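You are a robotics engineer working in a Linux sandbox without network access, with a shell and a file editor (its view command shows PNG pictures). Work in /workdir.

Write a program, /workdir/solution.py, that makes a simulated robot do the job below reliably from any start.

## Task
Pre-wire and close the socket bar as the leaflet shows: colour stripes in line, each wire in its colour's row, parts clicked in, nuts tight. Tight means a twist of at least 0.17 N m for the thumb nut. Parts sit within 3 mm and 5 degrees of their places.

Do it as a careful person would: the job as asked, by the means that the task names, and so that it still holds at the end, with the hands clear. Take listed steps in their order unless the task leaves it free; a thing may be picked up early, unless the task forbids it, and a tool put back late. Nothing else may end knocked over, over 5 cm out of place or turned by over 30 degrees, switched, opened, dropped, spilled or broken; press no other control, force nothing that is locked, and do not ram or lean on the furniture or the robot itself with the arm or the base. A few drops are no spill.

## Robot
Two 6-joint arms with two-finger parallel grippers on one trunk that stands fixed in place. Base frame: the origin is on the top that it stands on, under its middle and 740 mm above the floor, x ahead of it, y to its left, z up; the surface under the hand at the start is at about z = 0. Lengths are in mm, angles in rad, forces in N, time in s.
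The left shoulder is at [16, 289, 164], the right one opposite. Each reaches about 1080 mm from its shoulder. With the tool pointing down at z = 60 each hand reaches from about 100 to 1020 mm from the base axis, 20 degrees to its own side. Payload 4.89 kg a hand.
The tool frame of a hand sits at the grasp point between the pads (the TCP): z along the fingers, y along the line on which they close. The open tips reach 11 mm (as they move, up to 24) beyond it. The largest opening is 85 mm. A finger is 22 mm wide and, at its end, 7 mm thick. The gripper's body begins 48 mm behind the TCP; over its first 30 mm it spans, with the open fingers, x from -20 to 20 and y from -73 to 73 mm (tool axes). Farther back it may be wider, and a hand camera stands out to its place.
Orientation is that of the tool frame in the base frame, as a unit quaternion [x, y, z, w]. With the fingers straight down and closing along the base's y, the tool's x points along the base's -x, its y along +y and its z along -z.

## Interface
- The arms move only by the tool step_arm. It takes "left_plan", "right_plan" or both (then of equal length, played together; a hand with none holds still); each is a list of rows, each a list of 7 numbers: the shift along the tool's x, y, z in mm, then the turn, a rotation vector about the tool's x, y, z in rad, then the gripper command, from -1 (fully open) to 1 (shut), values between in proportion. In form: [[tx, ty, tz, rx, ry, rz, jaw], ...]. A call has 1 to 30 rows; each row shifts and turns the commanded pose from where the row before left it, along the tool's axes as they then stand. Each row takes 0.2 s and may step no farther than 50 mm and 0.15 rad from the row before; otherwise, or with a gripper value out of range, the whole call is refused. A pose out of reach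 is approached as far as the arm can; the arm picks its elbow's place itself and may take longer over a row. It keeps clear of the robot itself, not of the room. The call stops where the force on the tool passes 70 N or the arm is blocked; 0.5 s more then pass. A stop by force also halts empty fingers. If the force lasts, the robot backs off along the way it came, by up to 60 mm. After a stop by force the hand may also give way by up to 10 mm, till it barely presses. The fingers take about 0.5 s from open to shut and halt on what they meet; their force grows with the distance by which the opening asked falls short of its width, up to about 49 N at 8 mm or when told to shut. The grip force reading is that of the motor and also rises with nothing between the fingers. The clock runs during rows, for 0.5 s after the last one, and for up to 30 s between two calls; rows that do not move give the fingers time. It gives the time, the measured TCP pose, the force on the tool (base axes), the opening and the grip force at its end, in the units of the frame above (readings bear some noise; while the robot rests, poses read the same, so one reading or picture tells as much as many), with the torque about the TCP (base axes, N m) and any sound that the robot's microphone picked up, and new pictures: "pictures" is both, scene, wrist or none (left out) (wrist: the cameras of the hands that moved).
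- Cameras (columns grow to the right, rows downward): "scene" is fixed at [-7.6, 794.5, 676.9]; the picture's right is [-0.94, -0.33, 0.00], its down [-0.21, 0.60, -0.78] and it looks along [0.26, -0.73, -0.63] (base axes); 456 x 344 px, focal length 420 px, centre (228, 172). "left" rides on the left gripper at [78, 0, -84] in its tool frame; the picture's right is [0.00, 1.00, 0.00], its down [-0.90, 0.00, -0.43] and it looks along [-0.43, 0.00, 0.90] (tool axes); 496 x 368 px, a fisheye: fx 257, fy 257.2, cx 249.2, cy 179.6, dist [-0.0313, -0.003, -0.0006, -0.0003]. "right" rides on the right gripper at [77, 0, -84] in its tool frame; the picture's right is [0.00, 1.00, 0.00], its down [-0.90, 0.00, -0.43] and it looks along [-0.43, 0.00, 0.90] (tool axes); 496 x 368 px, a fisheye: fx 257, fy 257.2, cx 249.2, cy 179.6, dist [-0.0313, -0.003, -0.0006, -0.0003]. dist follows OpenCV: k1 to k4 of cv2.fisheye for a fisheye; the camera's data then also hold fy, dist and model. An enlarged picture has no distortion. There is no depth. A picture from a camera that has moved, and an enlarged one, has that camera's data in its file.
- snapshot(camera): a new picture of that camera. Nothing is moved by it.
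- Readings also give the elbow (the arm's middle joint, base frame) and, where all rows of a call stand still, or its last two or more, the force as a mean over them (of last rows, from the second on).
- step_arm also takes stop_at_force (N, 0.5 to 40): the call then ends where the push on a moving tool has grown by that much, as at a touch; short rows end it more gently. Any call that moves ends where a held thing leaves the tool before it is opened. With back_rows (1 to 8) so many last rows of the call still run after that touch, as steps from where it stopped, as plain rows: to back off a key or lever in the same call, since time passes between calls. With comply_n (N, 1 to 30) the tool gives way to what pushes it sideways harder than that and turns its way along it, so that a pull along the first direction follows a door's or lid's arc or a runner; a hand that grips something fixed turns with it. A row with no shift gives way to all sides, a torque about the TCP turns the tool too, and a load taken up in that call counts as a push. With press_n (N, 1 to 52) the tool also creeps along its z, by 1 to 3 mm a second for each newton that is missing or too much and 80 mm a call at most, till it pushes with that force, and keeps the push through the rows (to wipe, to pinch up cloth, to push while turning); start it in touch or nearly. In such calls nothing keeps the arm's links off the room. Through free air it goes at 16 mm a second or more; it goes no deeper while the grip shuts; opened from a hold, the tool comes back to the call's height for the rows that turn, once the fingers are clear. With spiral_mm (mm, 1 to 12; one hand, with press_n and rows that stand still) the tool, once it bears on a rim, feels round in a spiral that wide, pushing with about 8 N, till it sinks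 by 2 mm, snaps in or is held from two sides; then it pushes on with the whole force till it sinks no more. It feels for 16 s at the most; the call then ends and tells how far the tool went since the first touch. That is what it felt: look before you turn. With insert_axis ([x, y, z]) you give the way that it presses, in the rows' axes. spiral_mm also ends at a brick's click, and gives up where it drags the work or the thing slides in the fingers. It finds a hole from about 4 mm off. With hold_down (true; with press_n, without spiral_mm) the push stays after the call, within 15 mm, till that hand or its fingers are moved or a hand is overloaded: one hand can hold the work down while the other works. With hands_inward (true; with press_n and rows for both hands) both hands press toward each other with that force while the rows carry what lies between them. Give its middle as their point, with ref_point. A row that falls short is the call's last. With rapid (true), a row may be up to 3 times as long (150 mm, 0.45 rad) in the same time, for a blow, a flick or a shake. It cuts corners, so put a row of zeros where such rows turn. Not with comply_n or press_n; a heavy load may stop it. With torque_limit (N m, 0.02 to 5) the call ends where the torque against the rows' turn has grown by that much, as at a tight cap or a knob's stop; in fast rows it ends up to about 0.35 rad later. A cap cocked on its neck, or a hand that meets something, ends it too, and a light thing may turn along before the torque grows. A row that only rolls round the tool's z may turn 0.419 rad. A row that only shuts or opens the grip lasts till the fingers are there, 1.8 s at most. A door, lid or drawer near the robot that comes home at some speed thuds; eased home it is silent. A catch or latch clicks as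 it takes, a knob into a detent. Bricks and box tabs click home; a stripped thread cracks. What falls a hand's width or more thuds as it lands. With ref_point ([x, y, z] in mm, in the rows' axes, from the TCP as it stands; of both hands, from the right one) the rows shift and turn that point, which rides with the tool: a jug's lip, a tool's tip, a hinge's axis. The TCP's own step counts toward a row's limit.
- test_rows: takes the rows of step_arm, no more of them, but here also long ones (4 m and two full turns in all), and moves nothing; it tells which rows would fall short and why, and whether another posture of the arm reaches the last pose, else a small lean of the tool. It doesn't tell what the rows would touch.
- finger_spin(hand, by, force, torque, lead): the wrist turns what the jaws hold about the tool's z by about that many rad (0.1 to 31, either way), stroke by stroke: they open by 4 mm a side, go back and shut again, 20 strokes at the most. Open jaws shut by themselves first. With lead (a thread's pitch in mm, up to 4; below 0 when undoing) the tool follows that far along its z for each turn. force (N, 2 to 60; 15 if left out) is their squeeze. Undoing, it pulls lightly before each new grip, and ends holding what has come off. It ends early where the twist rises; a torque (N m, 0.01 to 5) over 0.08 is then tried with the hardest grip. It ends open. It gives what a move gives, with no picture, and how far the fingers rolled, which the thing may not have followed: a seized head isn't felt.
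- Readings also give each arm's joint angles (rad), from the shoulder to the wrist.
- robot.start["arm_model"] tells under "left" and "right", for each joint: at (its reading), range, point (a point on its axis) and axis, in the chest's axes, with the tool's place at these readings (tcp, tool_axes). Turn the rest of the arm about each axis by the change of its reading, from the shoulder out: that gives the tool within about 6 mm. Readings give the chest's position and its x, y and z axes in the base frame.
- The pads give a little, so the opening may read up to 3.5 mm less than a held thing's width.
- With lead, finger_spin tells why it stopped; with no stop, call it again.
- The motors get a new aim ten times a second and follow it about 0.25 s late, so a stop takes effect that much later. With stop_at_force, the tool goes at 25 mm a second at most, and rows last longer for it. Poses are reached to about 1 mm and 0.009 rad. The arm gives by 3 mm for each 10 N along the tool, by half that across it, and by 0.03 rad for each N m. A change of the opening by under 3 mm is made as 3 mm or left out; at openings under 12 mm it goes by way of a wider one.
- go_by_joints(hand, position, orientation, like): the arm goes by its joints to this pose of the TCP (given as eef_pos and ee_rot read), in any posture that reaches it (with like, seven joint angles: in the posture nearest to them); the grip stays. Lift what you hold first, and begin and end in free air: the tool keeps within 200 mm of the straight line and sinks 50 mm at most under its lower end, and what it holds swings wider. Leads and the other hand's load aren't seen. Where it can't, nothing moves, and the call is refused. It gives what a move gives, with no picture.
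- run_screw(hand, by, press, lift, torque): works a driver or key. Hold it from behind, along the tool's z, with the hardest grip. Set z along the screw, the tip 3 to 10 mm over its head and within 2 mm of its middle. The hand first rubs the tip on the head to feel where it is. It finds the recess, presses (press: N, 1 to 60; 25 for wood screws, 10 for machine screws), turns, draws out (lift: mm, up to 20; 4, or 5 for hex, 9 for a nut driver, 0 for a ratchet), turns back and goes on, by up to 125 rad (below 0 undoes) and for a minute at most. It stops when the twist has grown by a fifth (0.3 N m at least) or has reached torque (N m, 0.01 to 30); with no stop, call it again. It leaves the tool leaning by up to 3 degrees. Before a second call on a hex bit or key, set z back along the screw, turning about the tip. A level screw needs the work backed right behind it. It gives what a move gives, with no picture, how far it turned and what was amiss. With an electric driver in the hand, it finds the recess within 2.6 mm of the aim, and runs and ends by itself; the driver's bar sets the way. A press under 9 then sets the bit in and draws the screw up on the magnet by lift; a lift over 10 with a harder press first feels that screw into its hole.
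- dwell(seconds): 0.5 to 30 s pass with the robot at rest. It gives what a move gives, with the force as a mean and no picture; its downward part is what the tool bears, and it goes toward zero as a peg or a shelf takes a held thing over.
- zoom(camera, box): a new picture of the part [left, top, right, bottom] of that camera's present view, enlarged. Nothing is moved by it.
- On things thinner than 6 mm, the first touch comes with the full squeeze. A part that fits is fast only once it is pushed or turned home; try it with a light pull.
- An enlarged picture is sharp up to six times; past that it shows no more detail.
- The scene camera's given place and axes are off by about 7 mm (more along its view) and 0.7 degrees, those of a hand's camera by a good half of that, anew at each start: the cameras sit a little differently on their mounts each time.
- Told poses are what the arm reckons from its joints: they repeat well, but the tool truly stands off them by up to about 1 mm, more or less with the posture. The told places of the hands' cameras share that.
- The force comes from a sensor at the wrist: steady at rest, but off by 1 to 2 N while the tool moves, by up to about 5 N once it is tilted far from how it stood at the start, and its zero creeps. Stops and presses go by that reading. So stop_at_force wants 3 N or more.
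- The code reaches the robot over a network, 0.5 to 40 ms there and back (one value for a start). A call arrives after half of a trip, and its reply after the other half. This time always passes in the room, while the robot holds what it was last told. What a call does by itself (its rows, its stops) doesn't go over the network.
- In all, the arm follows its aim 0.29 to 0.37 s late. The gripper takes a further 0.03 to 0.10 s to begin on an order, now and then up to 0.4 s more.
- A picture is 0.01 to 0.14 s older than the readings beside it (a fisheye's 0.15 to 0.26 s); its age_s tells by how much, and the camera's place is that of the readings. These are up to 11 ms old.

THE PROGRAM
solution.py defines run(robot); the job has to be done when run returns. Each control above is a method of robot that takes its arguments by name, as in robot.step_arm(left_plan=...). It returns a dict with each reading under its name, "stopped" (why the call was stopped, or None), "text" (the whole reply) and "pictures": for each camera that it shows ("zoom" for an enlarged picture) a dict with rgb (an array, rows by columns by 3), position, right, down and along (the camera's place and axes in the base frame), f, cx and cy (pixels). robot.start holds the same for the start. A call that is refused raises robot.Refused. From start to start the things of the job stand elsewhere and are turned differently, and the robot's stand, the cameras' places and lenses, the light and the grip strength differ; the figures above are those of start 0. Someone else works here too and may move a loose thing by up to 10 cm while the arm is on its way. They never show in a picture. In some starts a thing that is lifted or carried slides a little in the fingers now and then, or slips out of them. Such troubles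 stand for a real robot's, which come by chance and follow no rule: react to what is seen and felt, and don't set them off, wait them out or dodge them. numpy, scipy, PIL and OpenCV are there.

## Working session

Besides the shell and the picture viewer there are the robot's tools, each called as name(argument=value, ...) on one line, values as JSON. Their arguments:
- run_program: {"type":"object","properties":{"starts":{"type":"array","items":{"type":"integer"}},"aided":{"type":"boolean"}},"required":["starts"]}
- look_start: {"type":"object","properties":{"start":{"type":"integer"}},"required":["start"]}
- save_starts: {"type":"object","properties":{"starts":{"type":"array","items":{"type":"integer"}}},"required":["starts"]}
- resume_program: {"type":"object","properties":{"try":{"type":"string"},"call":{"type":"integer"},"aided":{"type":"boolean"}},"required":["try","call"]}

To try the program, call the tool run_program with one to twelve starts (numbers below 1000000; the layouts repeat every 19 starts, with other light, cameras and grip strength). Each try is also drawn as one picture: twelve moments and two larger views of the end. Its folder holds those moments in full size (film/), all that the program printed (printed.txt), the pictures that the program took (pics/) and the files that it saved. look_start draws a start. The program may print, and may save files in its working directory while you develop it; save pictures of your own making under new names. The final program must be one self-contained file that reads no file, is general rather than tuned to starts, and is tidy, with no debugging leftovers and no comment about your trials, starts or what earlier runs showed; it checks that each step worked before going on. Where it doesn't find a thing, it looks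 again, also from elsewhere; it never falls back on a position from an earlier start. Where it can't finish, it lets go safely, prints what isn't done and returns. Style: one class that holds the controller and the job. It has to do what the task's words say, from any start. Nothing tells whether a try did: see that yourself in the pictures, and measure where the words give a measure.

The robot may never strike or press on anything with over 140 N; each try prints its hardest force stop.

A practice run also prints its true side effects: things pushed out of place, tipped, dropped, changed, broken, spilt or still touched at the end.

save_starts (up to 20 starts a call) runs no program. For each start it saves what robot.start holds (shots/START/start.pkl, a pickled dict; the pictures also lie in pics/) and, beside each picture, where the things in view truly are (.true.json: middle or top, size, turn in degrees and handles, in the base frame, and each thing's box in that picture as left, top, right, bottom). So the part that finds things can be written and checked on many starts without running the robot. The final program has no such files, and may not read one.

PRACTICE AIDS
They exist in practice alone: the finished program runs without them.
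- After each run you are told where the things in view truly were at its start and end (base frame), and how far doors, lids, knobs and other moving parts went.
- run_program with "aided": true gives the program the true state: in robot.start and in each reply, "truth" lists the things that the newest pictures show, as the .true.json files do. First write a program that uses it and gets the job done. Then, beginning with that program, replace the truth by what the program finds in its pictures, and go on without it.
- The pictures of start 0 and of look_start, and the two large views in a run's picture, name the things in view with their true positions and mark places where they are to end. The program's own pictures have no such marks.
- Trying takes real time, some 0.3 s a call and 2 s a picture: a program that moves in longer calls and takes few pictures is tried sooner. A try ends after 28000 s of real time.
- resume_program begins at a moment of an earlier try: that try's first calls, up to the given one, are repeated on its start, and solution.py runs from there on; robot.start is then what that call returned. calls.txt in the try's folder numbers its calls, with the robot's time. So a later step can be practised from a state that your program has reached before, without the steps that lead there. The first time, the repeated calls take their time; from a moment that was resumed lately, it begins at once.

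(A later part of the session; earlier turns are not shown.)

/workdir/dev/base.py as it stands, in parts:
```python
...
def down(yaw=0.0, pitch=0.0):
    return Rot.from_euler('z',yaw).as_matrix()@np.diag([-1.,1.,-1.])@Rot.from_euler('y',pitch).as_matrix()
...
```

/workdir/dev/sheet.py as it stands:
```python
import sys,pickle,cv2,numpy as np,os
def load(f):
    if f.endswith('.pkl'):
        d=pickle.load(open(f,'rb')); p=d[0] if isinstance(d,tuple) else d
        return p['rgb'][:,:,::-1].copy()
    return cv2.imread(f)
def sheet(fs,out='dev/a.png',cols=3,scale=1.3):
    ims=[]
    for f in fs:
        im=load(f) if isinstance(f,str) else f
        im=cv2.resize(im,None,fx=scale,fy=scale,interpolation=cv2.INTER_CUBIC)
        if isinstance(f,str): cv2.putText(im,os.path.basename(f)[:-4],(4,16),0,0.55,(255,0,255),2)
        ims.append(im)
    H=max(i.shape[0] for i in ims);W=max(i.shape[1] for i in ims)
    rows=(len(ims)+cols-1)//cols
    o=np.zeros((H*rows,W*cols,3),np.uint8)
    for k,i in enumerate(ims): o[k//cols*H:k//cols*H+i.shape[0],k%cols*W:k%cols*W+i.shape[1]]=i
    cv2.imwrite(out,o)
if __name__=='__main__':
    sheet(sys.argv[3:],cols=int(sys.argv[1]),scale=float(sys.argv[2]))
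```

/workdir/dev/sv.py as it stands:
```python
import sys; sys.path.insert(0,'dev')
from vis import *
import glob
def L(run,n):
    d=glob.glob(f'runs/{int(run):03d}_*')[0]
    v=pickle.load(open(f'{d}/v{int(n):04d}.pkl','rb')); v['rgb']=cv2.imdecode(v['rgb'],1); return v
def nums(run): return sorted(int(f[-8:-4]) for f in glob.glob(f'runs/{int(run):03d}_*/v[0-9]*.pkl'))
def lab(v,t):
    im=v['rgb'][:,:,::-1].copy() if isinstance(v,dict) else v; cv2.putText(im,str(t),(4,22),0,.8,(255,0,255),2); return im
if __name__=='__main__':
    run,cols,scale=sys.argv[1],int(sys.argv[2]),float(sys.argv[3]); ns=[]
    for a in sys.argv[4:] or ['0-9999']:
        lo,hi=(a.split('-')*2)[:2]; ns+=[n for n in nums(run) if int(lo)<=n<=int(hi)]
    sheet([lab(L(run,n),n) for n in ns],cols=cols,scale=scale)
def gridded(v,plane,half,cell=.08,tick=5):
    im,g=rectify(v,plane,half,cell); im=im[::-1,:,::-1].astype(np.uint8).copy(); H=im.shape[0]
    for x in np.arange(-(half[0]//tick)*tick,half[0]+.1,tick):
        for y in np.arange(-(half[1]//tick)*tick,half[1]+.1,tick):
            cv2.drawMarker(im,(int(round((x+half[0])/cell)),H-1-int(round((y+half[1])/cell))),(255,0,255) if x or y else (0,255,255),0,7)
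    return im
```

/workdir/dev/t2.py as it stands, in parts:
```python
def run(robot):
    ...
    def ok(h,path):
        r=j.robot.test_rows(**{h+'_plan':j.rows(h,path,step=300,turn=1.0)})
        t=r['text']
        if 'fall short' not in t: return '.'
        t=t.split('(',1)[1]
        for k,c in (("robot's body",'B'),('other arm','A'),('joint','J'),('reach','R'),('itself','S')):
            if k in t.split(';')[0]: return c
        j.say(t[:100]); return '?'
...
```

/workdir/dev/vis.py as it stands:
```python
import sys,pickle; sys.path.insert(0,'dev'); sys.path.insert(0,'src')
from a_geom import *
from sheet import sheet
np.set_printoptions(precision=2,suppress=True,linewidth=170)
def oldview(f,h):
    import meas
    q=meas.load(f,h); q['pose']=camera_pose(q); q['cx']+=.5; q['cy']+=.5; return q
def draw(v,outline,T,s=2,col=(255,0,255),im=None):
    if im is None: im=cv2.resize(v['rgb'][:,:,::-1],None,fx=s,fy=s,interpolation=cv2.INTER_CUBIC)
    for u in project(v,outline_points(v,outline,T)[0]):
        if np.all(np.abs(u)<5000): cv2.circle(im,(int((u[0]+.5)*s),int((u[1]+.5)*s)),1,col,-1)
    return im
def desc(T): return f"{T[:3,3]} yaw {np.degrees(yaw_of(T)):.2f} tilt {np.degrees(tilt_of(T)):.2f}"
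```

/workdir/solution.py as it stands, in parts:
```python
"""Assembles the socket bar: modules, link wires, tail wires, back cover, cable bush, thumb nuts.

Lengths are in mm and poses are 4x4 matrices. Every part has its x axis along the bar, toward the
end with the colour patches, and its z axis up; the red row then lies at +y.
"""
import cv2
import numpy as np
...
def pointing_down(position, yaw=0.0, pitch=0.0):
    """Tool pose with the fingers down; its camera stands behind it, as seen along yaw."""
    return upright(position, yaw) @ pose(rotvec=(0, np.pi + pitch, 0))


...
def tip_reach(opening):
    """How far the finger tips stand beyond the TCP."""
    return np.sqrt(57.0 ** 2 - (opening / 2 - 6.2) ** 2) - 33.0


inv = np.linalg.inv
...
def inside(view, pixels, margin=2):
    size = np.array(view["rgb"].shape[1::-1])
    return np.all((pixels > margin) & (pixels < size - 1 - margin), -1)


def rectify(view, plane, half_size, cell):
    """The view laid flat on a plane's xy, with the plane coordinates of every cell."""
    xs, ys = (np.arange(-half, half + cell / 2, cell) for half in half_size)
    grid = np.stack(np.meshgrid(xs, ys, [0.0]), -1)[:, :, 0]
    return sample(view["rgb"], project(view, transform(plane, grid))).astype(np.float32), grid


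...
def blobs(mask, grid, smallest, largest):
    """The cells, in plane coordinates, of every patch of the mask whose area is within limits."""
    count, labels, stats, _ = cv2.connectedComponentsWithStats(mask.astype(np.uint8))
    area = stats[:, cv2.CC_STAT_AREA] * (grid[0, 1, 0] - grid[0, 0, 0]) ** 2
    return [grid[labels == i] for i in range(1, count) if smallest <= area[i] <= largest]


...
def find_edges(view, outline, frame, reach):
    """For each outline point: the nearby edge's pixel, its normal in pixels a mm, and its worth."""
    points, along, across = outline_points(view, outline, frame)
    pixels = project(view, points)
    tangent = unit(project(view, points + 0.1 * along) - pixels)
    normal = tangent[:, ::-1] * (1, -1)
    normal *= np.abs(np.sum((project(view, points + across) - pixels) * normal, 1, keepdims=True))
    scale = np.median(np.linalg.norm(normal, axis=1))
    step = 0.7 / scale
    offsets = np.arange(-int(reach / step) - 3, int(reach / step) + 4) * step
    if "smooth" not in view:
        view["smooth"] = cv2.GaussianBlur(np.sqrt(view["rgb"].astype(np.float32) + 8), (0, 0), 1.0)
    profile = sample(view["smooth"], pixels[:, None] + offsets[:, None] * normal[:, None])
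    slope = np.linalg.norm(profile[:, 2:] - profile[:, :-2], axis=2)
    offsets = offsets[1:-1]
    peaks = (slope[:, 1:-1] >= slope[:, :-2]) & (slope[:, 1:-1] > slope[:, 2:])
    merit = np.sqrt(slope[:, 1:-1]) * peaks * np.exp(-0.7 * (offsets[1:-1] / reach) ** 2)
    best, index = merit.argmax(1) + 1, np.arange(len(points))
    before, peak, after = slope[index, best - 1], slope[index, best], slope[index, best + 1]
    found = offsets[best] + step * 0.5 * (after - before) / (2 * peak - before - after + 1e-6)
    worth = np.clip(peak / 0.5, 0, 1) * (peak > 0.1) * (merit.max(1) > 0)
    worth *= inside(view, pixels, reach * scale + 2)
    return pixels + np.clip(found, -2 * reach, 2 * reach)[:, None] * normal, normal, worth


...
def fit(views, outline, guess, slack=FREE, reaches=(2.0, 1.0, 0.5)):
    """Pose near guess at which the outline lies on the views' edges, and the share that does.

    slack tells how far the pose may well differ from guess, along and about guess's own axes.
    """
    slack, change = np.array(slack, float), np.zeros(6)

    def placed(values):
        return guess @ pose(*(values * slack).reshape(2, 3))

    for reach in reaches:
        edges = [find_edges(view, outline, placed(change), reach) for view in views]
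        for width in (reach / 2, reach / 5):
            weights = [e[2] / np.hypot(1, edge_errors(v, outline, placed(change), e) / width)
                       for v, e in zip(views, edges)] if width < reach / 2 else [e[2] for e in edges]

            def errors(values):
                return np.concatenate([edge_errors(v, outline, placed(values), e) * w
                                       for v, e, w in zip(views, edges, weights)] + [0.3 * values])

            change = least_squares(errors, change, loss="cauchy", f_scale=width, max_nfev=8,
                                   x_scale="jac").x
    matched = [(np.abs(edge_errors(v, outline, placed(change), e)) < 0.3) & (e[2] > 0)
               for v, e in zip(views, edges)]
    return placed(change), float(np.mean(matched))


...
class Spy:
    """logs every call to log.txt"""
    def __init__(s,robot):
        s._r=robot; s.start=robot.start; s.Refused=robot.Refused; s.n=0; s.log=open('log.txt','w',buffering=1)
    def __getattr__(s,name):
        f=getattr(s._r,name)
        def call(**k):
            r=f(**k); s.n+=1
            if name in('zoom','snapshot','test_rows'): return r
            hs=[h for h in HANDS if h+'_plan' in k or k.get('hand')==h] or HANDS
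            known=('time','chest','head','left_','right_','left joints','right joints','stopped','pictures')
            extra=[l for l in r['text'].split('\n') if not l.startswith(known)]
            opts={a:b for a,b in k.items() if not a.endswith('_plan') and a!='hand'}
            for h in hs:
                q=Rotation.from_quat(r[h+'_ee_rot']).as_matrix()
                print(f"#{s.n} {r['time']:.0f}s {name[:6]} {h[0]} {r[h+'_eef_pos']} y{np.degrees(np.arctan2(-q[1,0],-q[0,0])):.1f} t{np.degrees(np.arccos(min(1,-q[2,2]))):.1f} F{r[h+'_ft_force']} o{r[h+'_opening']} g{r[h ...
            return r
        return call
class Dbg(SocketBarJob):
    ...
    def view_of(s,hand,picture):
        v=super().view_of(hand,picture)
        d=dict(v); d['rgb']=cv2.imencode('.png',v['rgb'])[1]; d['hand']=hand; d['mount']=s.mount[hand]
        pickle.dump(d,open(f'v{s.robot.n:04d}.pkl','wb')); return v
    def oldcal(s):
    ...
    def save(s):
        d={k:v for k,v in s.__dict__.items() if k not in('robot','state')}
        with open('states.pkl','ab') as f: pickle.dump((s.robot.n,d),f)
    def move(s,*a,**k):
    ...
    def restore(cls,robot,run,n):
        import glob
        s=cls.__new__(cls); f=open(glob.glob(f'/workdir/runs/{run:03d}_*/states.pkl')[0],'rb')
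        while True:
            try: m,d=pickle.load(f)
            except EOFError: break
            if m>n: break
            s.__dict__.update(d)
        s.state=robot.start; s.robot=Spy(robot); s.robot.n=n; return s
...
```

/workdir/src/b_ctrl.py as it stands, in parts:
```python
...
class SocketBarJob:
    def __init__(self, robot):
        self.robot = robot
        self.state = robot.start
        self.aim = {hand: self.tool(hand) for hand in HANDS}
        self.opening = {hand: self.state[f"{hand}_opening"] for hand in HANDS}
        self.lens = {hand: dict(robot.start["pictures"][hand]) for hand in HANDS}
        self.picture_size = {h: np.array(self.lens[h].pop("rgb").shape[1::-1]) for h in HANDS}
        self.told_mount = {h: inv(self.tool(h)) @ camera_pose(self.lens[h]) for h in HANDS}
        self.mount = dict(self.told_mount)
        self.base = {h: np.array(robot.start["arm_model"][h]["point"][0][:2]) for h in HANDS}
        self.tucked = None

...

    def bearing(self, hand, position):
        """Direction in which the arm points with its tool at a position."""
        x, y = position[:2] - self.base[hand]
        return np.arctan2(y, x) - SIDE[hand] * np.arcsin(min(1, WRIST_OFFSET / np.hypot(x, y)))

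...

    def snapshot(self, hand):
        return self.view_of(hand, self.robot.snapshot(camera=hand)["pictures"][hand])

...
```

View /workdir/start0/pics/000_scene.png

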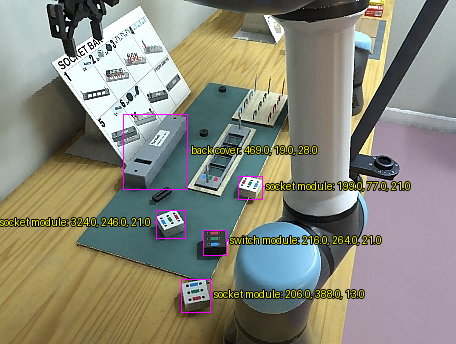

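```bash
cd /workdir && mkdir -p old && cp src/*.py old/ && cat > src/a_geom.py <<'EOF'
"""Assembles the socket bar: modules, link wires, tail wires, back cover, cable bush, thumb nuts.

Lengths are in mm and poses are 4x4 matrices. Every part has its x axis along the bar, toward the
end with the colour patches, and its z axis up; the red row then lies at +y. The origin of a wire
is at its lower tips, that of any other part in the middle of its top face.
"""
from dataclasses import dataclass, field
from itertools import product

import cv2
import numpy as np
from numpy.linalg import inv, norm
from scipy.optimize import least_squares
from scipy.spatial.transform import Rotation

HANDS = ("left", "right")
OTHER = {"left": "right", "right": "left"}
SIDE = {"left": -1, "right": 1}
WRIST_OFFSET = 134.0
CLEAR_HEIGHT = 115.0
STIFFNESS = 3.0
ROWS = {"green": 0.0, "red": 15.0, "blue": -15.0}
MAT_TOP = 8.0
PLATE_TOP = 20.3
PATCH_X = 105.5
WINDOWS_X = (72.0, 24.0, -24.0, -72.0)
LINKS_X = (48.0, 0.0, -48.0)
TAILS_X = 84.0
STUDS_X = (-122.0, 122.0)
STUD_HEIGHT = 54.0
MODULE_TOP = 14.6
HOLE_X = 12.0
HOLE_DEPTH = 9.5
WIRE_RADIUS = 1.65
CORE_RADIUS = 0.87
CORE_LENGTH = 10.0
LINK_HEIGHT = 28.7
BEND_RADIUS = 5.0


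# ---------------------------------------------------------------- geometry

def pose(position=(0, 0, 0), rotvec=(0, 0, 0)):
    result = np.eye(4)
    result[:3, :3] = cv2.Rodrigues(np.array(rotvec, float))[0]
    result[:3, 3] = position
    return result


def shift(x=0.0, y=0.0, z=0.0):
    return pose((x, y, z))


def upright(position, yaw):
    return pose(position, (0, 0, yaw))


def pointing_down(position, yaw=0.0, pitch=0.0):
    """Tool pose with the fingers down; its camera stands behind it, as seen along yaw."""
    return upright(position, yaw) @ pose(rotvec=(0, np.pi + pitch, 0))


def transform(frame, points):
    return np.asarray(points, float) @ frame[:3, :3].T + frame[:3, 3]


def rotvec_of(frame):
    return Rotation.from_matrix(frame[:3, :3]).as_rotvec()


def yaw_of(frame):
    return np.arctan2(frame[1, 0], frame[0, 0])


def heading_of(tool):
    """The yaw of pointing_down that leads to a tool pose."""
    return np.arctan2(-tool[0, 1], tool[1, 1])


def tilt_of(frame):
    return np.arccos(np.clip(frame[2, 2], -1, 1))


def distance(first, second):
    return norm(first[:3, 3] - second[:3, 3])


def angle_between(first, second):
    return norm(rotvec_of(inv(first) @ second))


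def wrap(angle):
    return (angle + np.pi) % (2 * np.pi) - np.pi


def unit(vectors):
    return vectors / norm(vectors, axis=-1, keepdims=True)


# ---------------------------------------------------------------- boxes
# A box is its lowest and its highest corner; a solid is a pose with a stack of boxes in it.

def box(x, y, z):
    """Each axis is given as a range or as a half width."""
    return np.array([(-span, span) if np.isscalar(span) else span for span in (x, y, z)], float).T


def corners(boxes):
    return np.array([corner for each in boxes for corner in product(*each.T)])


def box_points(each, gap=5.0):
    axes = [np.linspace(low, high, int((high - low) / gap) + 2) for low, high in each.T]
    return np.stack(np.meshgrid(*axes), -1).reshape(-1, 3)


def gap_to(frame, boxes, points):
    """The least distance from a solid to the points; below zero where one is inside."""
    points = transform(inv(frame), points)
    beyond = np.maximum(boxes[:, None, 0] - points, points - boxes[:, None, 1])
    gaps = norm(np.maximum(beyond, 0), axis=2) + np.minimum(beyond.max(2), 0)
    return gaps.min(initial=100.0)


def hidden_by(frame, boxes, eye, points):
    eye, points = transform(inv(frame), eye), transform(inv(frame), points)
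    crossings = (boxes[:, :, None] - eye) / (points - eye + 1e-9)
    enter, leave = crossings.min(1).max(2), crossings.max(1).min(2)
    return np.any((enter < leave) & (enter < 1) & (enter > 0), 0)


def tip_reach(opening):
    """How far the finger tips stand beyond the TCP."""
    return np.sqrt(57.0 ** 2 - (opening / 2 - 6.2) ** 2) - 33.0


def gripper_boxes(opening):
    tip, inner = tip_reach(opening), opening / 2
    finger = [(11, 6.5, (tip - 38, tip)), (8, 13.5, (tip - 44, tip - 6.5)),
              (14, 20, (tip - 44, tip - 39))]
    boxes = [box(x, sorted((s * inner, s * (inner + y))), z) for x, y, z in finger for s in (1, -1)]
    return np.array(boxes + [box(14, inner + 32, (-48, tip - 44)),
                             box(19, min(73, inner + 42), (-60, tip - 55)),
                             box(20, 73, (-100, -48)), box((-56, 100), 20, (-123, -80)),
                             box(45, 45, (-260, -95))])


# ---------------------------------------------------------------- cameras
# A view is a picture with its camera's true pose and the solids that may hide things in it.

def camera_pose(picture):
    result = shift(*picture["position"])
    axes = np.column_stack([picture["right"], picture["down"], picture["along"]])
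    result[:3, :3] = Rotation.from_matrix(axes).as_matrix()
    return result


def project(view, points):
    x, y, z = np.moveaxis((points - view["pose"][:3, 3]) @ view["pose"][:3, :3], -1, 0)
    if view.get("model") == "fisheye":
        radius = np.hypot(x, y) + 1e-9
        angle = np.arctan2(radius, z)
        bent = angle * (1 + sum(k * angle ** (2 * i + 2) for i, k in enumerate(view["dist"])))
        x, y = x * bent / radius, y * bent / radius
    else:
        x, y = x / np.maximum(z, 1), y / np.maximum(z, 1)
    return np.stack([view["cx"] - 0.5 + view["f"] * x,
                     view["cy"] - 0.5 + view.get("fy", view["f"]) * y], -1)


def sample(image, pixels):
    pixels = pixels.astype(np.float32)
    return cv2.remap(image, pixels[..., 0], pixels[..., 1], cv2.INTER_LINEAR)


def in_sight(view, points, solids=(), margin=2):
    pixels, size = project(view, points), np.array(view["rgb"].shape[1::-1])
    seen = np.all((pixels > margin) & (pixels < size - 1 - margin), -1)
    for frame, boxes in [*view["solids"], *solids]:
        seen &= ~hidden_by(frame, boxes, view["pose"][:3, 3], points)
    return seen


def pixel_size(view, point):
    return norm(point - view["pose"][:3, 3]) / view["f"]


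def rectify(view, plane, half_size, cell):
    """The view laid flat on a plane's xy, with the plane coordinates of every cell."""
    xs, ys = (np.arange(-half, half + cell / 2, cell) for half in half_size)
    grid = np.stack(np.meshgrid(xs, ys, [0.0]), -1)[:, :, 0]
    return sample(view["rgb"], project(view, transform(plane, grid))).astype(np.float32), grid


def colour_strength(image, colour):
    red, green, blue = np.moveaxis(np.log(image.astype(np.float32) + 12), -1, 0)
    if colour == "red":
        return (red - np.maximum(green, blue)) / 0.38
    if colour == "blue":
        return np.minimum((blue - red) / 0.62, (blue - green) / 0.18)
    return np.minimum((green - red) / 0.55, (green - blue) / 0.12)


def blobs(mask, grid, smallest, largest):
    """The cells, in plane coordinates, of every patch of the mask whose area is within limits."""
    count, labels, stats, _ = cv2.connectedComponentsWithStats(mask.astype(np.uint8))
    area = stats[:, cv2.CC_STAT_AREA] * (grid[0, 1, 0] - grid[0, 0, 0]) ** 2
    return [grid[labels == i] for i in range(1, count) if smallest <= area[i] <= largest]


# ---------------------------------------------------------------- outlines and their fit
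# An outline is an array of rows: a point, the edge's direction there, and a signed radius that is
# zero for a sharp edge and otherwise stands for one flank of a round rod.

def line(start, end, radius=0.0, gap=1.0):
    start, end = np.array(start, float), np.array(end, float)
    count = max(2, int(norm(end - start) / gap))
    points = np.linspace(start, end, count)
    flanks = (radius, -radius) if radius else (0.0,)
    return np.vstack([np.c_[points, np.tile([*unit(end - start), r], (count, 1))] for r in flanks])


def circle(x, y, z, radius, count=16, start=0.0, end=2 * np.pi):
    angle = start + (np.arange(count) + 0.5) * (end - start) / count
    cos, sin, zero = np.cos(angle), np.sin(angle), np.zeros(count)
    return np.c_[x + radius * cos, y + radius * sin, zero + z, -sin, cos, zero, zero]


def rectangle(x, y, z, length, width, corner=1.5, gap=1.0):
    a, b = length / 2, width / 2
    return np.vstack([line((x - a + corner, y + s * b, z), (x + a - corner, y + s * b, z), gap=gap)
                      for s in (1, -1)] +
                     [line((x + s * a, y - b + corner, z), (x + s * a, y + b - corner, z), gap=gap)
                      for s in (1, -1)])


def moved(outline, frame):
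    return np.c_[transform(frame, outline[:, :3]), outline[:, 3:6] @ frame[:3, :3].T, outline[:, 6]]


def outline_points(view, outline, frame):
    points = transform(frame, outline[:, :3])
    along = outline[:, 3:6] @ frame[:3, :3].T
    across = unit(np.cross(along, points - view["pose"][:3, 3]))
    return points + across * outline[:, 6:], along, across


def find_edges(view, outline, frame, reach):
    """For each outline point: the nearby edge's pixel, its normal in pixels a mm, and its worth."""
    points, along, across = outline_points(view, outline, frame)
    pixels = project(view, points)
    tangent = unit(project(view, points + 0.1 * along) - pixels)
    normal = tangent[:, ::-1] * (1, -1)
    normal *= np.abs(np.sum((project(view, points + across) - pixels) * normal, 1, keepdims=True))
    step = 0.7 / np.median(norm(normal, axis=1))
    offsets = np.arange(-int(reach / step) - 3, int(reach / step) + 4) * step
    if "smooth" not in view:
        view["smooth"] = cv2.GaussianBlur(np.sqrt(view["rgb"].astype(np.float32) + 8), (0, 0), 1.0)
    profile = sample(view["smooth"], pixels[:, None] + offsets[:, None] * normal[:, None])
    slope = norm(profile[:, 2:] - profile[:, :-2], axis=2)
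    offsets = offsets[1:-1]
    peaks = (slope[:, 1:-1] >= slope[:, :-2]) & (slope[:, 1:-1] > slope[:, 2:])
    merit = np.sqrt(slope[:, 1:-1]) * peaks * np.exp(-0.7 * (offsets[1:-1] / reach) ** 2)
    best, index = merit.argmax(1) + 1, np.arange(len(points))
    before, peak, after = slope[index, best - 1], slope[index, best], slope[index, best + 1]
    found = offsets[best] + step * 0.5 * (after - before) / (2 * peak - before - after + 1e-6)
    worth = np.clip(peak / 0.5, 0, 1) * (peak > 0.1) * (merit.max(1) > 0)
    return pixels + np.clip(found, -2 * reach, 2 * reach)[:, None] * normal, normal, worth


def edge_errors(view, outline, frame, edges):
    pixels, normal, _ = edges
    miss = project(view, outline_points(view, outline, frame)[0]) - pixels
    return np.sum(miss * normal, 1) / np.sum(normal ** 2, 1)


def visible_part(view, outline, frame, body=None):
    solids = [] if body is None else [(frame, body)]
    return outline[in_sight(view, outline_points(view, outline, frame)[0], solids, 8)]


FREE = (20, 20, 20, 0.5, 0.5, 0.5)
FLAT = (20, 20, 0.001, 1e-5, 1e-5, 0.5)
LEVEL = (20, 20, 20, 1e-5, 1e-5, 0.5)


def fit(views, outline, guess, slack=FREE, reaches=(2.0, 1.0, 0.5), body=None):
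    """Pose near guess at which the outline lies on the views' edges, and the share that does.

    slack tells how far the pose may well differ from guess, along and about guess's own axes;
    body holds the boxes with which the thing hides its own edges.
    """
    slack, change = np.array(slack, float), np.zeros(6)

    def placed(values):
        return guess @ pose(*(values * slack).reshape(2, 3))

    def misses(values):
        frame = placed(values)
        return np.concatenate([edge_errors(v, o, frame, e) for (v, o), e in zip(seen, edges)])

    for reach in reaches:
        seen = [(view, visible_part(view, outline, placed(change), body)) for view in views]
        seen = [(view, part) for view, part in seen if len(part) > 10]
        if not seen:
            return guess, 0.0
        edges = [find_edges(view, part, placed(change), reach) for view, part in seen]
        weights = worth = np.concatenate([e[2] for e in edges])
        for width in (reach / 2, reach / 5):
            change = least_squares(lambda values: np.r_[misses(values) * weights, 0.3 * values],
                                   change, loss="cauchy", f_scale=width, max_nfev=8, x_scale="jac").x
            weights = worth / np.hypot(1, misses(change) * 5 / reach)
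    close = max(0.3, 0.7 * pixel_size(views[0], guess[:3, 3]))
    matched = (np.abs(misses(change)) < close) & (worth > 0)
    return placed(change), matched.sum() / max(len(matched), 0.3 * len(outline))
EOF
cat > src/b_parts.py <<'EOF'


# ---------------------------------------------------------------- the parts

def wire_end(x):
    """A stripped end with its tip at z = 0, seen from above and from +y."""
    return np.vstack([line((x, 0, 1.2), (x, 0, 5.5), CORE_RADIUS, 0.4),
                      line((x - 0.2, 0, CORE_RADIUS), (x + 0.2, 0, CORE_RADIUS), CORE_RADIUS, 0.08)[:5],
                      circle(x, 0, CORE_LENGTH, WIRE_RADIUS, 8, 0.7, np.pi - 0.7)])


def link_outline():
    """The insulated part of a link."""
    straight, bend = HOLE_X - BEND_RADIUS, LINK_HEIGHT - BEND_RADIUS
    parts = [line((-straight, 0, LINK_HEIGHT), (straight, 0, LINK_HEIGHT), WIRE_RADIUS, 0.7)]
    angle = np.linspace(0.1, np.pi / 2 - 0.1, 8)
    sin, cos, zero = np.sin(angle), np.cos(angle), np.zeros(8)
    for s in (1, -1):
        parts.append(line((s * HOLE_X, 0, CORE_LENGTH + 1.5), (s * HOLE_X, 0, bend), WIRE_RADIUS))
        parts += [np.c_[s * (straight + BEND_RADIUS * sin), zero, bend + BEND_RADIUS * cos,
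                        s * cos, zero, -sin, zero + r] for r in (WIRE_RADIUS, -WIRE_RADIUS)]
    return np.vstack(parts)


LINK = link_outline()
HELD_LINK = np.vstack([LINK, wire_end(HOLE_X), wire_end(-HOLE_X)])
PATCHES = np.vstack([rectangle(PATCH_X, y, 0, 14, 9) for y in ROWS.values()])
STUDS = np.vstack([part for x in STUDS_X for part in
                   (line((x, 0, 42), (x, 0, STUD_HEIGHT - 2), 3.0), circle(x, 0, STUD_HEIGHT, 2.0))])
PLATE = np.vstack([PATCHES, rectangle(0, 0, 0, 271, 56.6, 4, 3), rectangle(0, 0, 0, 192, 46.6, 3, 3)])
MODULE = np.vstack([rectangle(0, y, 0, 15, 7) for y in ROWS.values()] +
                   [circle(x, y, 0, 3.05) for y in ROWS.values() for x in (HOLE_X, -HOLE_X)])


def find_stripes(view, plane, half_size, cell):
    """Poses on a plane of every red, green and blue triple of stripes or patches."""
    image, grid = rectify(view, plane, half_size, cell)
    reds, blues = ([cells.mean(0) for cells in blobs(colour_strength(image, c) > 1, grid, 30, 260)]
                   for c in ("red", "blue"))
    found = []
    for red, blue in product(reds, blues):
        middle, across = (red + blue) / 2, red - blue
        between = sample(view["rgb"], project(view, transform(plane, [[middle]])))
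        if 22 < norm(across) < 38 and colour_strength(between, "green").item() > 0.5:
            found.append(plane @ upright(middle, np.arctan2(-across[0], across[1])))
    return found


def find_plate(view, point, radius):
    """Pose of the frame's plate, whose patches are sought around a point, or None."""
    cell = max(0.4, pixel_size(view, point))
    best, best_share = None, 0.6
    for patches in find_stripes(view, shift(*point), (radius, radius), cell):
        plate, _ = fit([view], PATCHES, patches @ shift(-PATCH_X), LEVEL, (2.0, 1.0))
        plate, share = fit([view], PLATE, plate, LEVEL, (3.0, 1.5, 1.0))
        if share > best_share:
            best, best_share = plate, share
    return best
EOF
rm src/b_ctrl.py; cat > src/c_ctrl.py <<'EOF'


class Failed(Exception):
    """A step could not be done."""


class SocketBarJob:
    def __init__(self, robot):
        self.robot = robot
        self.state = robot.start
        self.aim = {hand: self.tool(hand) for hand in HANDS}
        self.opening = {hand: self.state[f"{hand}_opening"] for hand in HANDS}
        self.lens = {hand: dict(robot.start["pictures"][hand]) for hand in HANDS}
        self.picture_size = {h: np.array(self.lens[h].pop("rgb").shape[1::-1]) for h in HANDS}
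        self.told_mount = {h: inv(self.tool(h)) @ camera_pose(self.lens[h]) for h in HANDS}
        self.mount = dict(self.told_mount)
        self.base = {h: np.array(robot.start["arm_model"][h]["point"][0][:2]) for h in HANDS}
        self.hand = None
        self.bar = None

    # ------------------------------------------------------------ motion

    def tool(self, hand=None):
        hand = hand or self.hand
        turn = Rotation.from_quat(self.state[f"{hand}_ee_rot"]).as_rotvec()
        return pose(self.state[f"{hand}_eef_pos"], turn)

    def width(self):
        return self.state[f"{self.hand}_opening"]

    def load(self):
        """The force with which the tool pushes down."""
        return self.state[f"{self.hand}_ft_force"][2]

    def rows(self, path, step, turn):
        """Rows that lead the commanded pose straight through the poses of path."""
        jaw = float(np.clip(1 - self.opening[self.hand] / 42.5, -1, 1))
        rows, here = [], self.aim[self.hand]
        for goal in path:
            way, spin = goal[:3, 3] - here[:3, 3], rotvec_of(inv(here) @ goal)
            count = int(max(norm(way) / step, norm(spin) / turn)) + 1
            for i in range(count):
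                axes = (here @ pose(rotvec=spin * i / count))[:3, :3]
                rows.append([*(way @ axes / count).tolist(), *(spin / count).tolist(), jaw])
            here = goal
        return rows

    def move(self, *path, opening=None, step=45.0, turn=0.14, rest=0, **options):
        """Runs through path and returns why the arm was stopped, or None."""
        hand = self.hand
        if opening is not None:
            self.opening[hand] = opening
        path = path or (self.aim[hand],)
        rows = self.rows([*path] + [path[-1]] * rest, step, turn)
        for first in range(0, len(rows), 30):
            self.state = self.robot.step_arm(**{f"{hand}_plan": rows[first:first + 30]}, **options)
            if self.state["stopped"]:
                break
        self.aim[hand] = path[-1]
        if self.state["stopped"] or "press_n" in options or "out of reach" in self.state["text"]:
            self.aim[hand] = shift(z=-self.load() / STIFFNESS) @ self.tool()
        return self.state["stopped"]

    def bearing(self, hand, position):
        """Direction in which the arm points with its tool at a position."""
        x, y = position[:2] - self.base[hand]
        return np.arctan2(y, x) - SIDE[hand] * np.arcsin(min(1, WRIST_OFFSET / np.hypot(x, y)))

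    def spare_reach(self, hand, tool):
        """By how much a tool pose lies within the arm's range, roughly."""
        wrist, heel = transform(tool, [(0, 0, -260), (0, 0, -140)]) - (*self.base[hand], 0)
        twist = abs(wrap(heading_of(tool) - self.bearing(hand, tool[:3, 3])))
        return min(925 - (wrist[2] - 250) ** 2 / 950 - norm(wrist[:2]), norm(heel[:2]) - 235,
                   100 * (3.0 - twist))

    def route(self, start, goal, height):
        """Poses from start to goal by way of a safe height, within the turn of the wrist."""
        base, ends = self.base[self.hand], []
        for end in (start, goal):
            out = end[:2, 3] - base
            place = base + unit(out) * np.clip(norm(out), 245, 840)
            bearing, yaw = self.bearing(self.hand, place), heading_of(end)
            lean = rotvec_of(inv(pointing_down((0, 0, 0), yaw)) @ end)
            ends.append(np.r_[place, max(height, end[2, 3]), bearing + wrap(yaw - bearing), lean])
        path = []
        for values in np.linspace(*ends, 5):
            out = values[:2] - base
            values[:2] = base + unit(out) * max(norm(out), 245)
            path.append(pointing_down(values[:3], values[3]) @ pose(rotvec=values[4:]))
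        return path + [goal]

    def travel(self, goal, **options):
        return self.move(*self.route(self.aim[self.hand], goal, CLEAR_HEIGHT + 25), rest=2, **options)

    def swing(self, bearing):
        """Folds the arm and turns it about its base."""
        hand = self.hand
        here = self.bearing(hand, self.aim[hand][:3, 3])
        folded = pointing_down((220, WRIST_OFFSET * SIDE[hand], 350))
        path = [upright((*self.base[hand], 0), b) @ folded for b in np.linspace(here, bearing, 6)]
        self.move(*self.route(self.aim[hand], path[0], 350), *path[1:])

    def take_over(self, hand):
        """Tucks the other arm away behind the bench and brings this one out."""
        if self.hand != hand:
            self.hand = OTHER[hand]
            self.swing(1.5 * SIDE[self.hand])
            self.hand = hand
            self.swing(-0.1 * SIDE[hand])

    # ------------------------------------------------------------ pictures

    def zoom(self, point, radius):
        """An enlarged view of a ball around a point."""
        hand = self.hand
        lens = {**self.lens[hand], "pose": self.tool() @ self.mount[hand]}
        size = self.picture_size[hand]
        half = np.clip(radius / pixel_size(lens, point), 20, 170)
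        middle = np.clip(project(lens, point), half, size - half)
        frame = [int(round(v)) for v in (*(middle - half), *(middle + half))]
        picture = self.robot.zoom(camera=hand, box=frame)["pictures"]["zoom"]
        tool = camera_pose(picture) @ inv(self.told_mount[hand])
        fingers = gripper_boxes(self.width())[:9] + box(0.7, 0.7, 0.7)
        return {**picture, "tool": tool, "pose": tool @ self.mount[hand], "solids": [(tool, fingers)]}

    def look(self, point, span, radius, yaw=None, pitch=0.3):
        """A view of a point from span away, as nearly with that yaw and pitch as the arm can."""
        bearing = self.bearing(self.hand, point)
        yaw = bearing if yaw is None else yaw

        def viewpoint(turn, tip):
            tool = pointing_down((0, 0, 0), yaw + turn, pitch + tip)
            return shift(*(point - transform(tool @ self.mount[self.hand], (0, 0, span)))) @ tool

        def cost(option):
            return abs(option[0]) + 2 * abs(option[1]) - min(0, self.spare_reach(
                self.hand, viewpoint(*option)) - 10)

        options = product(np.arange(-12, 13) * 0.25, np.arange(-6, 4) * 0.1)
        self.travel(viewpoint(*min(options, key=cost)))
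        return self.zoom(point, radius)
EOF
cat > src/d_look.py <<'EOF'

    # ------------------------------------------------------------ finding things

    def find_bar(self):
        for y in (100, -100, 300, -300):
            point = np.array([300, y, PLATE_TOP])
            self.bar = find_plate(self.look(point, 400, 220), point, 280)
            if self.bar is not None:
                return
        raise Failed("the frame was not found")

    def calibrate(self):
        """Finds the camera's true place on the hand, and the bar's, from views of the patches."""
        hand, sightings = self.hand, []
        point, yaw = transform(self.bar, (PATCH_X - 10, 0, 0)), yaw_of(self.bar)
        for span, turn, pitch in ((270, -1.6, 0.0), (215, -1.3, 0.5), (215, -0.6, -0.15), (300, 0, 0.45),
                                  (215, 0.6, -0.15), (215, 1.3, 0.5), (230, 1.9, 0.0)):
            view = self.look(point, span, 60, yaw + turn, pitch)
            plate = find_plate(view, point, 50)
            if plate is not None:
                plate, _ = fit([view], PLATE, plate, FREE, (1.0, 0.5))
                seen = visible_part(view, PATCHES, plate)
                sightings.append((view, seen, find_edges(view, seen, plate, 0.5)))
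                start = upright(plate[:3, 3], yaw_of(plate))
        if len(sightings) < 5:
            raise Failed(f"the {hand} camera could not be calibrated")

        def unpack(values):
            return (self.told_mount[hand] @ pose(values[:3], values[3:6]),
                    start @ upright(values[6:9], values[9]))

        def misses(values):
            mount, bar = unpack(values)
            return np.concatenate([e[2] * edge_errors({**v, "pose": v["tool"] @ mount}, o, bar, e)
                                   for v, o, e in sightings])

        values = least_squares(misses, np.zeros(10), x_scale="jac").x
        result = least_squares(misses, values, loss="soft_l1", f_scale=0.3, x_scale="jac")
        self.mount[hand], self.bar = unpack(result.x)
        self.say('cal', hand, len(sightings), result.x * [1,1,1,57,57,57,1,1,1,57], np.std(result.fun), self.bar)
EOF
cat > dev/dbg.py <<'EOF'


import pickle, time, sys, traceback
np.set_printoptions(precision=2,suppress=True,linewidth=170)
def desc(T): return f"{T[:3,3]} r{np.degrees(rotvec_of(upright((0,0,0),-yaw_of(T))@T))[:2]} yaw {np.degrees(yaw_of(T)):.2f}"
class Spy:
    """logs every call to log.txt"""
    def __init__(s,robot):
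        s._r=robot; s.start=robot.start; s.Refused=robot.Refused; s.n=0; s.log=open('log.txt','w',buffering=1)
    def __getattr__(s,name):
        f=getattr(s._r,name)
        def call(**k):
            r=f(**k); s.n+=1
            if name=='test_rows':
                if 'fall short' in r['text']: print(f'#{s.n} test',r['text'][:200].replace('\n',' '),file=s.log)
                return r
            if name in('zoom','snapshot'):
                if 'truth' in r: s.truth=r['truth']
                return r
            hs=[h for h in HANDS if h+'_plan' in k or k.get('hand')==h] or HANDS
            known=('time','chest','head','left_','right_','left joints','right joints','stopped','pictures')
            extra=[l for l in r['text'].split('\n') if not l.startswith(known)]
            opts={a:b for a,b in k.items() if not a.endswith('_plan') and a!='hand'}
            for h in hs:
                q=Rotation.from_quat(r[h+'_ee_rot']).as_matrix()
                print(f"#{s.n} {r['time']:.0f}s {name[:4]} {h[0]} {r[h+'_eef_pos']} y{np.degrees(np.arctan2(-q[0,1],q[1,1])):.1f} t{np.degrees(np.arccos(min(1,-q[2,2]))):.1f} F{r[h+'_ft_force']} o{r[h+'_opening']} g{r[h+'_grip_force']}",opts or '',r['stopped'] or '',*extra,file=s.log)
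            return r
        return call
class Dbg(SocketBarJob):
    def say(s,*a): print('  ',*[desc(x) if isinstance(x,np.ndarray) and x.shape==(4,4) else round(float(x),2) if isinstance(x,float) else x for x in a],file=s.robot.log)
    def zoom(s,*a,**k):
        v=super().zoom(*a,**k)
        d=dict(v); d['rgb']=cv2.imencode('.png',v['rgb'])[1]; d['hand']=s.hand; d['mount']=s.mount[s.hand]; d['bar']=s.bar; d['point']=a[0]; d['width']=s.width(); d['truth']=s.robot.__dict__.get('truth')
        pickle.dump(d,open(f'v{s.robot.n:04d}.pkl','wb')); s.say('view',s.robot.n); return v
    def save(s):
        d={k:v for k,v in s.__dict__.items() if k not in('robot','state')}
        with open('states.pkl','ab') as f: pickle.dump((s.robot.n,d),f)
    @classmethod
    def restore(cls,robot,run,n):
        import glob
        s=cls.__new__(cls); f=open(glob.glob(f'/workdir/runs/{run:03d}_*/states.pkl')[0],'rb')
        while True:
            try: m,d=pickle.load(f)
            except EOFError: break
            if m>n: break
            s.__dict__.update(d)
        s.state=robot.start; s.robot=Spy(robot); s.robot.n=n; return s
EOF
cat > dev/t5.py <<'EOF'
def run(robot):
  j=Dbg(Spy(robot))
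  try:
    j.hand='left'; j.swing(0.1); j.hand=None
    j.take_over('left'); j.find_bar(); j.say(j.bar); j.calibrate()
    for u in (350,):
        j.look(transform(j.bar,(u,0,0)),400,220)
    j.take_over('right'); j.calibrate()
    for u in (-260,-50,160,370):
        j.look(transform(j.bar,(u,-45,0)),400,220)
    j.look(transform(j.bar,(-275,20,20)),260,110,yaw=0,pitch=0)
  except Exception: j.say(traceback.format_exc())
EOF
sed -i 's/^from a_geom import \*/exec(open("src\/a_geom.py").read()); exec(open("src\/b_parts.py").read())/' dev/vis.py; ./mk t5 && python3 -c "
import pickle
s=pickle.load(open('shots/0/start.pkl','rb')); print(s['arm_model']['left']['point'][0], s['arm_model']['right']['point'][0]); print(s['pictures']['left'].keys())
import json
for i in range(19):
    s=pickle.load(open(f'shots/{i}/start.pkl','rb')); print(i,s['left_eef_pos'],s['right_eef_pos'],s['arm_model']['left']['point'][0])
"
```

```text
[60.0, 420.0, 0.0] [60.0, -420.0, 0.0]
dict_keys(['position', 'right', 'down', 'along', 'f', 'cx', 'cy', 'fy', 'dist', 'model', 'age_s', 'rgb'])
0 [549.3, 114.7, 339.3] [561.4, -500.7, 298.9] [60.0, 420.0, 0.0]
1 [558.0, -58.7, 307.3] [207.9, -916.9, 251.0] [60.0, 420.0, 0.0]
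2 [465.2, 95.6, 355.2] [513.1, -282.0, 272.0] [60.0, 420.0, 0.0]
3 [552.4, 97.9, 292.4] [489.0, -274.8, 302.3] [60.0, 420.0, 0.0]
4 [530.3, 181.9, 321.7] [532.5, -340.7, 331.1] [60.0, 420.0, 0.0]
5 [593.2, 367.7, 295.7] [616.1, -202.5, 289.7] [60.0, 420.0, 0.0]
6 [639.0, 271.5, 297.2] [599.8, -305.1, 296.3] [60.0, 420.0, 0.0]
7 [553.6, 91.9, 263.5] [563.0, -452.0, 256.5] [60.0, 420.0, 0.0]
8 [628.9, 56.0, 283.1] [616.9, -412.1, 288.7] [60.0, 420.0, 0.0]
9 [528.6, 188.3, 328.2] [530.2, -183.2, 328.4] [60.0, 420.0, 0.0]
10 [597.6, 209.4, 306.0] [505.1, -243.1, 355.5] [60.0, 420.0, 0.0]
11 [497.8, 259.0, 251.5] [538.4, -158.3, 351.8] [60.0, 420.0, 0.0]
12 [541.8, 145.9, 275.3] [499.9, -326.3, 312.9] [60.0, 420.0, 0.0]
13 [498.5, 256.8, 278.6] [531.4, -178.6, 326.0] [60.0, 420.0, 0.0]
14 [629.3, 222.0, 299.3] [515.0, -319.7, 327.1] [60.0, 420.0, 0.0]
15 [558.1, 61.0, 349.7] [502.0, -370.3, 325.0] [60.0, 420.0, 0.0]
16 [560.3, 26.8, 344.1] [478.6, -443.8, 321.0] [60.0, 420.0, 0.0]
17 [543.9, 136.5, 282.7] [632.3, -339.0, 323.3] [60.0, 420.0, 0.0]
18 [559.3, 36.2, 315.6] [522.9, -387.4, 355.1] [60.0, 420.0, 0.0]
```

run_program(starts=[9])

```text
start 9: the program ran to its end; ended at 106 s after 49 calls; force stops 0; side effects: none; picture: runs/024_start9/film.png
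truly, at the start (base frame, mm): back cover middle [425.0, 113.0, 28.0], turned 86.0 degrees; switch module middle [309.0, 372.0, 21.0], turned 124.0 degrees; socket module middle [217.0, 262.0, 21.0], turned 48.0 degrees; socket module middle [343.0, 461.0, 19.0], turned -99.0 degrees; socket module middle [217.0, 434.0, 21.0], turned 98.0 degrees; green link wire middle [280.0, -132.0, 24.0], turned -90.0 degrees; green link wire middle [280.0, -186.0, 24.0], turned -90.0 degrees; green link wire middle [280.0, -240.0, 24.0], turned -90.0 degrees; blue link wire middle [325.0, -132.0, 24.0], turned -90.0 degrees; blue link wire middle [325.0, -186.0, 24.0], turned -90.0 degrees; blue link wire middle [325.0, -240.0, 24.0], turned -90.0 degrees; red link wire middle [235.0, -132.0, 24.0], turned -90.0 degrees; red link wire middle [235.0, -186.0, 24.0], turned -90.0 degrees; red link wire middle [235.0, -240.0, 24.0], turned -90.0 degrees; red tail wire middle [233.0, -280.0, 45.0], turned -90.0 degrees; green tail wire middle [278.0, -280.0, 45.0], turned -90.0 degrees
truly, at the end (base frame, mm): back cover middle [425.0, 113.0, 28.0], turned 86.0 degrees; switch module middle [309.0, 372.0, 21.0], turned 124.0 degrees; socket module middle [217.0, 262.0, 21.0], turned 48.0 degrees; socket module middle [343.0, 461.0, 19.0], turned -99.0 degrees; socket module middle [217.0, 434.0, 21.0], turned 98.0 degrees; green link wire middle [280.0, -132.0, 24.0], turned -90.0 degrees; green link wire middle [280.0, -186.0, 24.0], turned -90.0 degrees; green link wire middle [280.0, -240.0, 24.0], turned -90.0 degrees; blue link wire middle [325.0, -132.0, 24.0], turned -90.0 degrees; blue link wire middle [325.0, -186.0, 24.0], turned -90.0 degrees; blue link wire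 middle [325.0, -240.0, 24.0], turned -90.0 degrees; red link wire middle [235.0, -132.0, 24.0], turned -90.0 degrees; red link wire middle [235.0, -186.0, 24.0], turned -90.0 degrees; red link wire middle [235.0, -240.0, 24.0], turned -90.0 degrees; red tail wire middle [233.0, -280.0, 45.0], turned -90.0 degrees; green tail wire middle [278.0, -280.0, 45.0], turned -90.0 degrees
```

```bash
cd /workdir && cut -c1-200 runs/024_start9/log.txt | grep -v "view" ; python3 dev/sv.py 24 6 0.55
```

```text
#1 4s step l [292.0, 308.4, 350.2] y5.7 t0.3 F[-0.1, 0.0, 0.0] o85.1 g0.0  
#2 8s step r [-57.7, -191.1, 349.4] y85.8 t0.3 F[0.1, -0.2, 0.1] o85.1 g0.1  
#3 11s step l [291.7, 308.4, 350.2] y5.8 t0.2 F[-0.2, 0.1, 0.1] o85.1 g0.0  
#4 14s step l [292.5, 103.0, 311.8] y-33.5 t17.1 F[0.1, 1.7, 1.1] o85.1 g0.0  
   [297.35  70.51  24.29] r[0. 0.] yaw 90.41
#6 18s step l [259.3, 165.3, 183.6] y-1.5 t0.2 F[0.3, -0.3, 0.0] o85.1 g0.0  
#8 21s step l [335.4, 175.4, 126.6] y15.8 t28.6 F[-0.1, 0.6, -0.6] o85.1 g0.0  
#10 24s step l [280.8, 140.0, 130.1] y56.1 t8.5 F[0.4, 0.2, 0.7] o85.1 g0.0  
#12 28s step l [297.5, 200.6, 213.7] y90.4 t25.7 F[-0.8, -0.8, -1.7] o85.1 g0.0  
#14 31s step l [314.6, 141.8, 130.3] y125.1 t8.4 F[0.5, 0.5, 1.1] o85.1 g0.2  
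#16 38s step l [272.7, 160.0, 140.8] y-96.7 t18.4 F[1.3, 0.9, 1.8] o85.1 g0.0  
#17 41s step l [256.9, 167.2, 126.9] y179.4 t28.8 F[-0.2, 0.0, 1.2] o85.1 g0.0  
#19 45s step l [315.3, 173.1, 147.0] y-160.9 t0.2 F[-0.4, 0.2, 0.5] o85.1 g0.0  
   cal left 6 [-3.89 -0.47  7.12 -0.48  0.75 -0.2  -0.56  3.76 -5.97  0.53] 0.09 [301.05  69.43  21.17] r[0. 0.] yaw 90.70
#21 52s step l [289.1, 410.0, 319.2] y34.3 t17.1 F[-0.2, 0.1, -0.9] o85.1 g0.2  
#22 53s step l [288.9, 410.2, 319.2] y34.2 t17.2 F[0.3, 0.1, -0.8] o85.1 g0.1  
#24 58s step l [-58.2, 190.4, 349.4] y-85.8 t0.4 F[0.5, -0.2, 0.4] o85.1 g0.1  
#25 62s step r [292.4, -308.3, 349.8] y-5.7 t0.2 F[-0.3, 0.0, -0.6] o85.1 g0.0  
#26 66s step r [259.3, 165.9, 180.6] y-1.1 t0.1 F[0.4, -0.7, 0.2] o85.1 g0.1  
#28 70s step r [337.2, 176.3, 125.2] y16.1 t28.8 F[-0.7, 0.3, 0.2] o85.1 g0.0  
#30 73s step r [281.6, 138.1, 127.9] y56.5 t8.6 F[0.6, -0.5, 0.5] o85.1 g0.0  
#32 76s step r [299.2, 198.8, 211.7] y90.7 t25.8 F[-1.1, -0.1, -0.5] o85.1 g0.1  
#34 80s step r [318.6, 138.7, 127.7] y125.2 t8.6 F[0.5, -0.4, 0.7] o85.1 g0.1  
#36 83s step r [263.2, 175.2, 125.0] y165.1 t28.8 F[0.2, -0.8, 0.8] o85.1 g0.1  
#38 86s step r [321.9, 173.2, 144.4] y-160.5 t0.2 F[-0.3, -0.3, -0.2] o85.1 g0.1  
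   cal right 5 [ 1.12 -0.27  2.29  0.34  0.01  1.97 -1.46  4.41 -8.06 -2.05] 0.09 [297.43  69.32  20.55] r[0. 0.] yaw 88.63
#40 92s step r [330.1, -194.5, 315.2] y17.9 t17.2 F[-0.3, 0.5, -0.2] o85.1 g0.0  
#42 96s step r [336.5, 13.2, 315.2] y42.4 t17.2 F[-0.5, -0.3, -0.3] o85.1 g0.0  
#44 99s step r [342.5, 221.8, 315.7] y55.2 t17.1 F[-0.5, -0.2, -0.7] o85.1 g0.0  
#46 101s step r [307.7, 353.9, 300.9] y63.1 t0.2 F[0.3, -0.6, -0.1] o85.1 g0.2  
#48 106s step r [237.8, -205.8, 192.4] y0.2 t0.0 F[-0.1, -0.1, 0.1] o85.1 g0.0  
```

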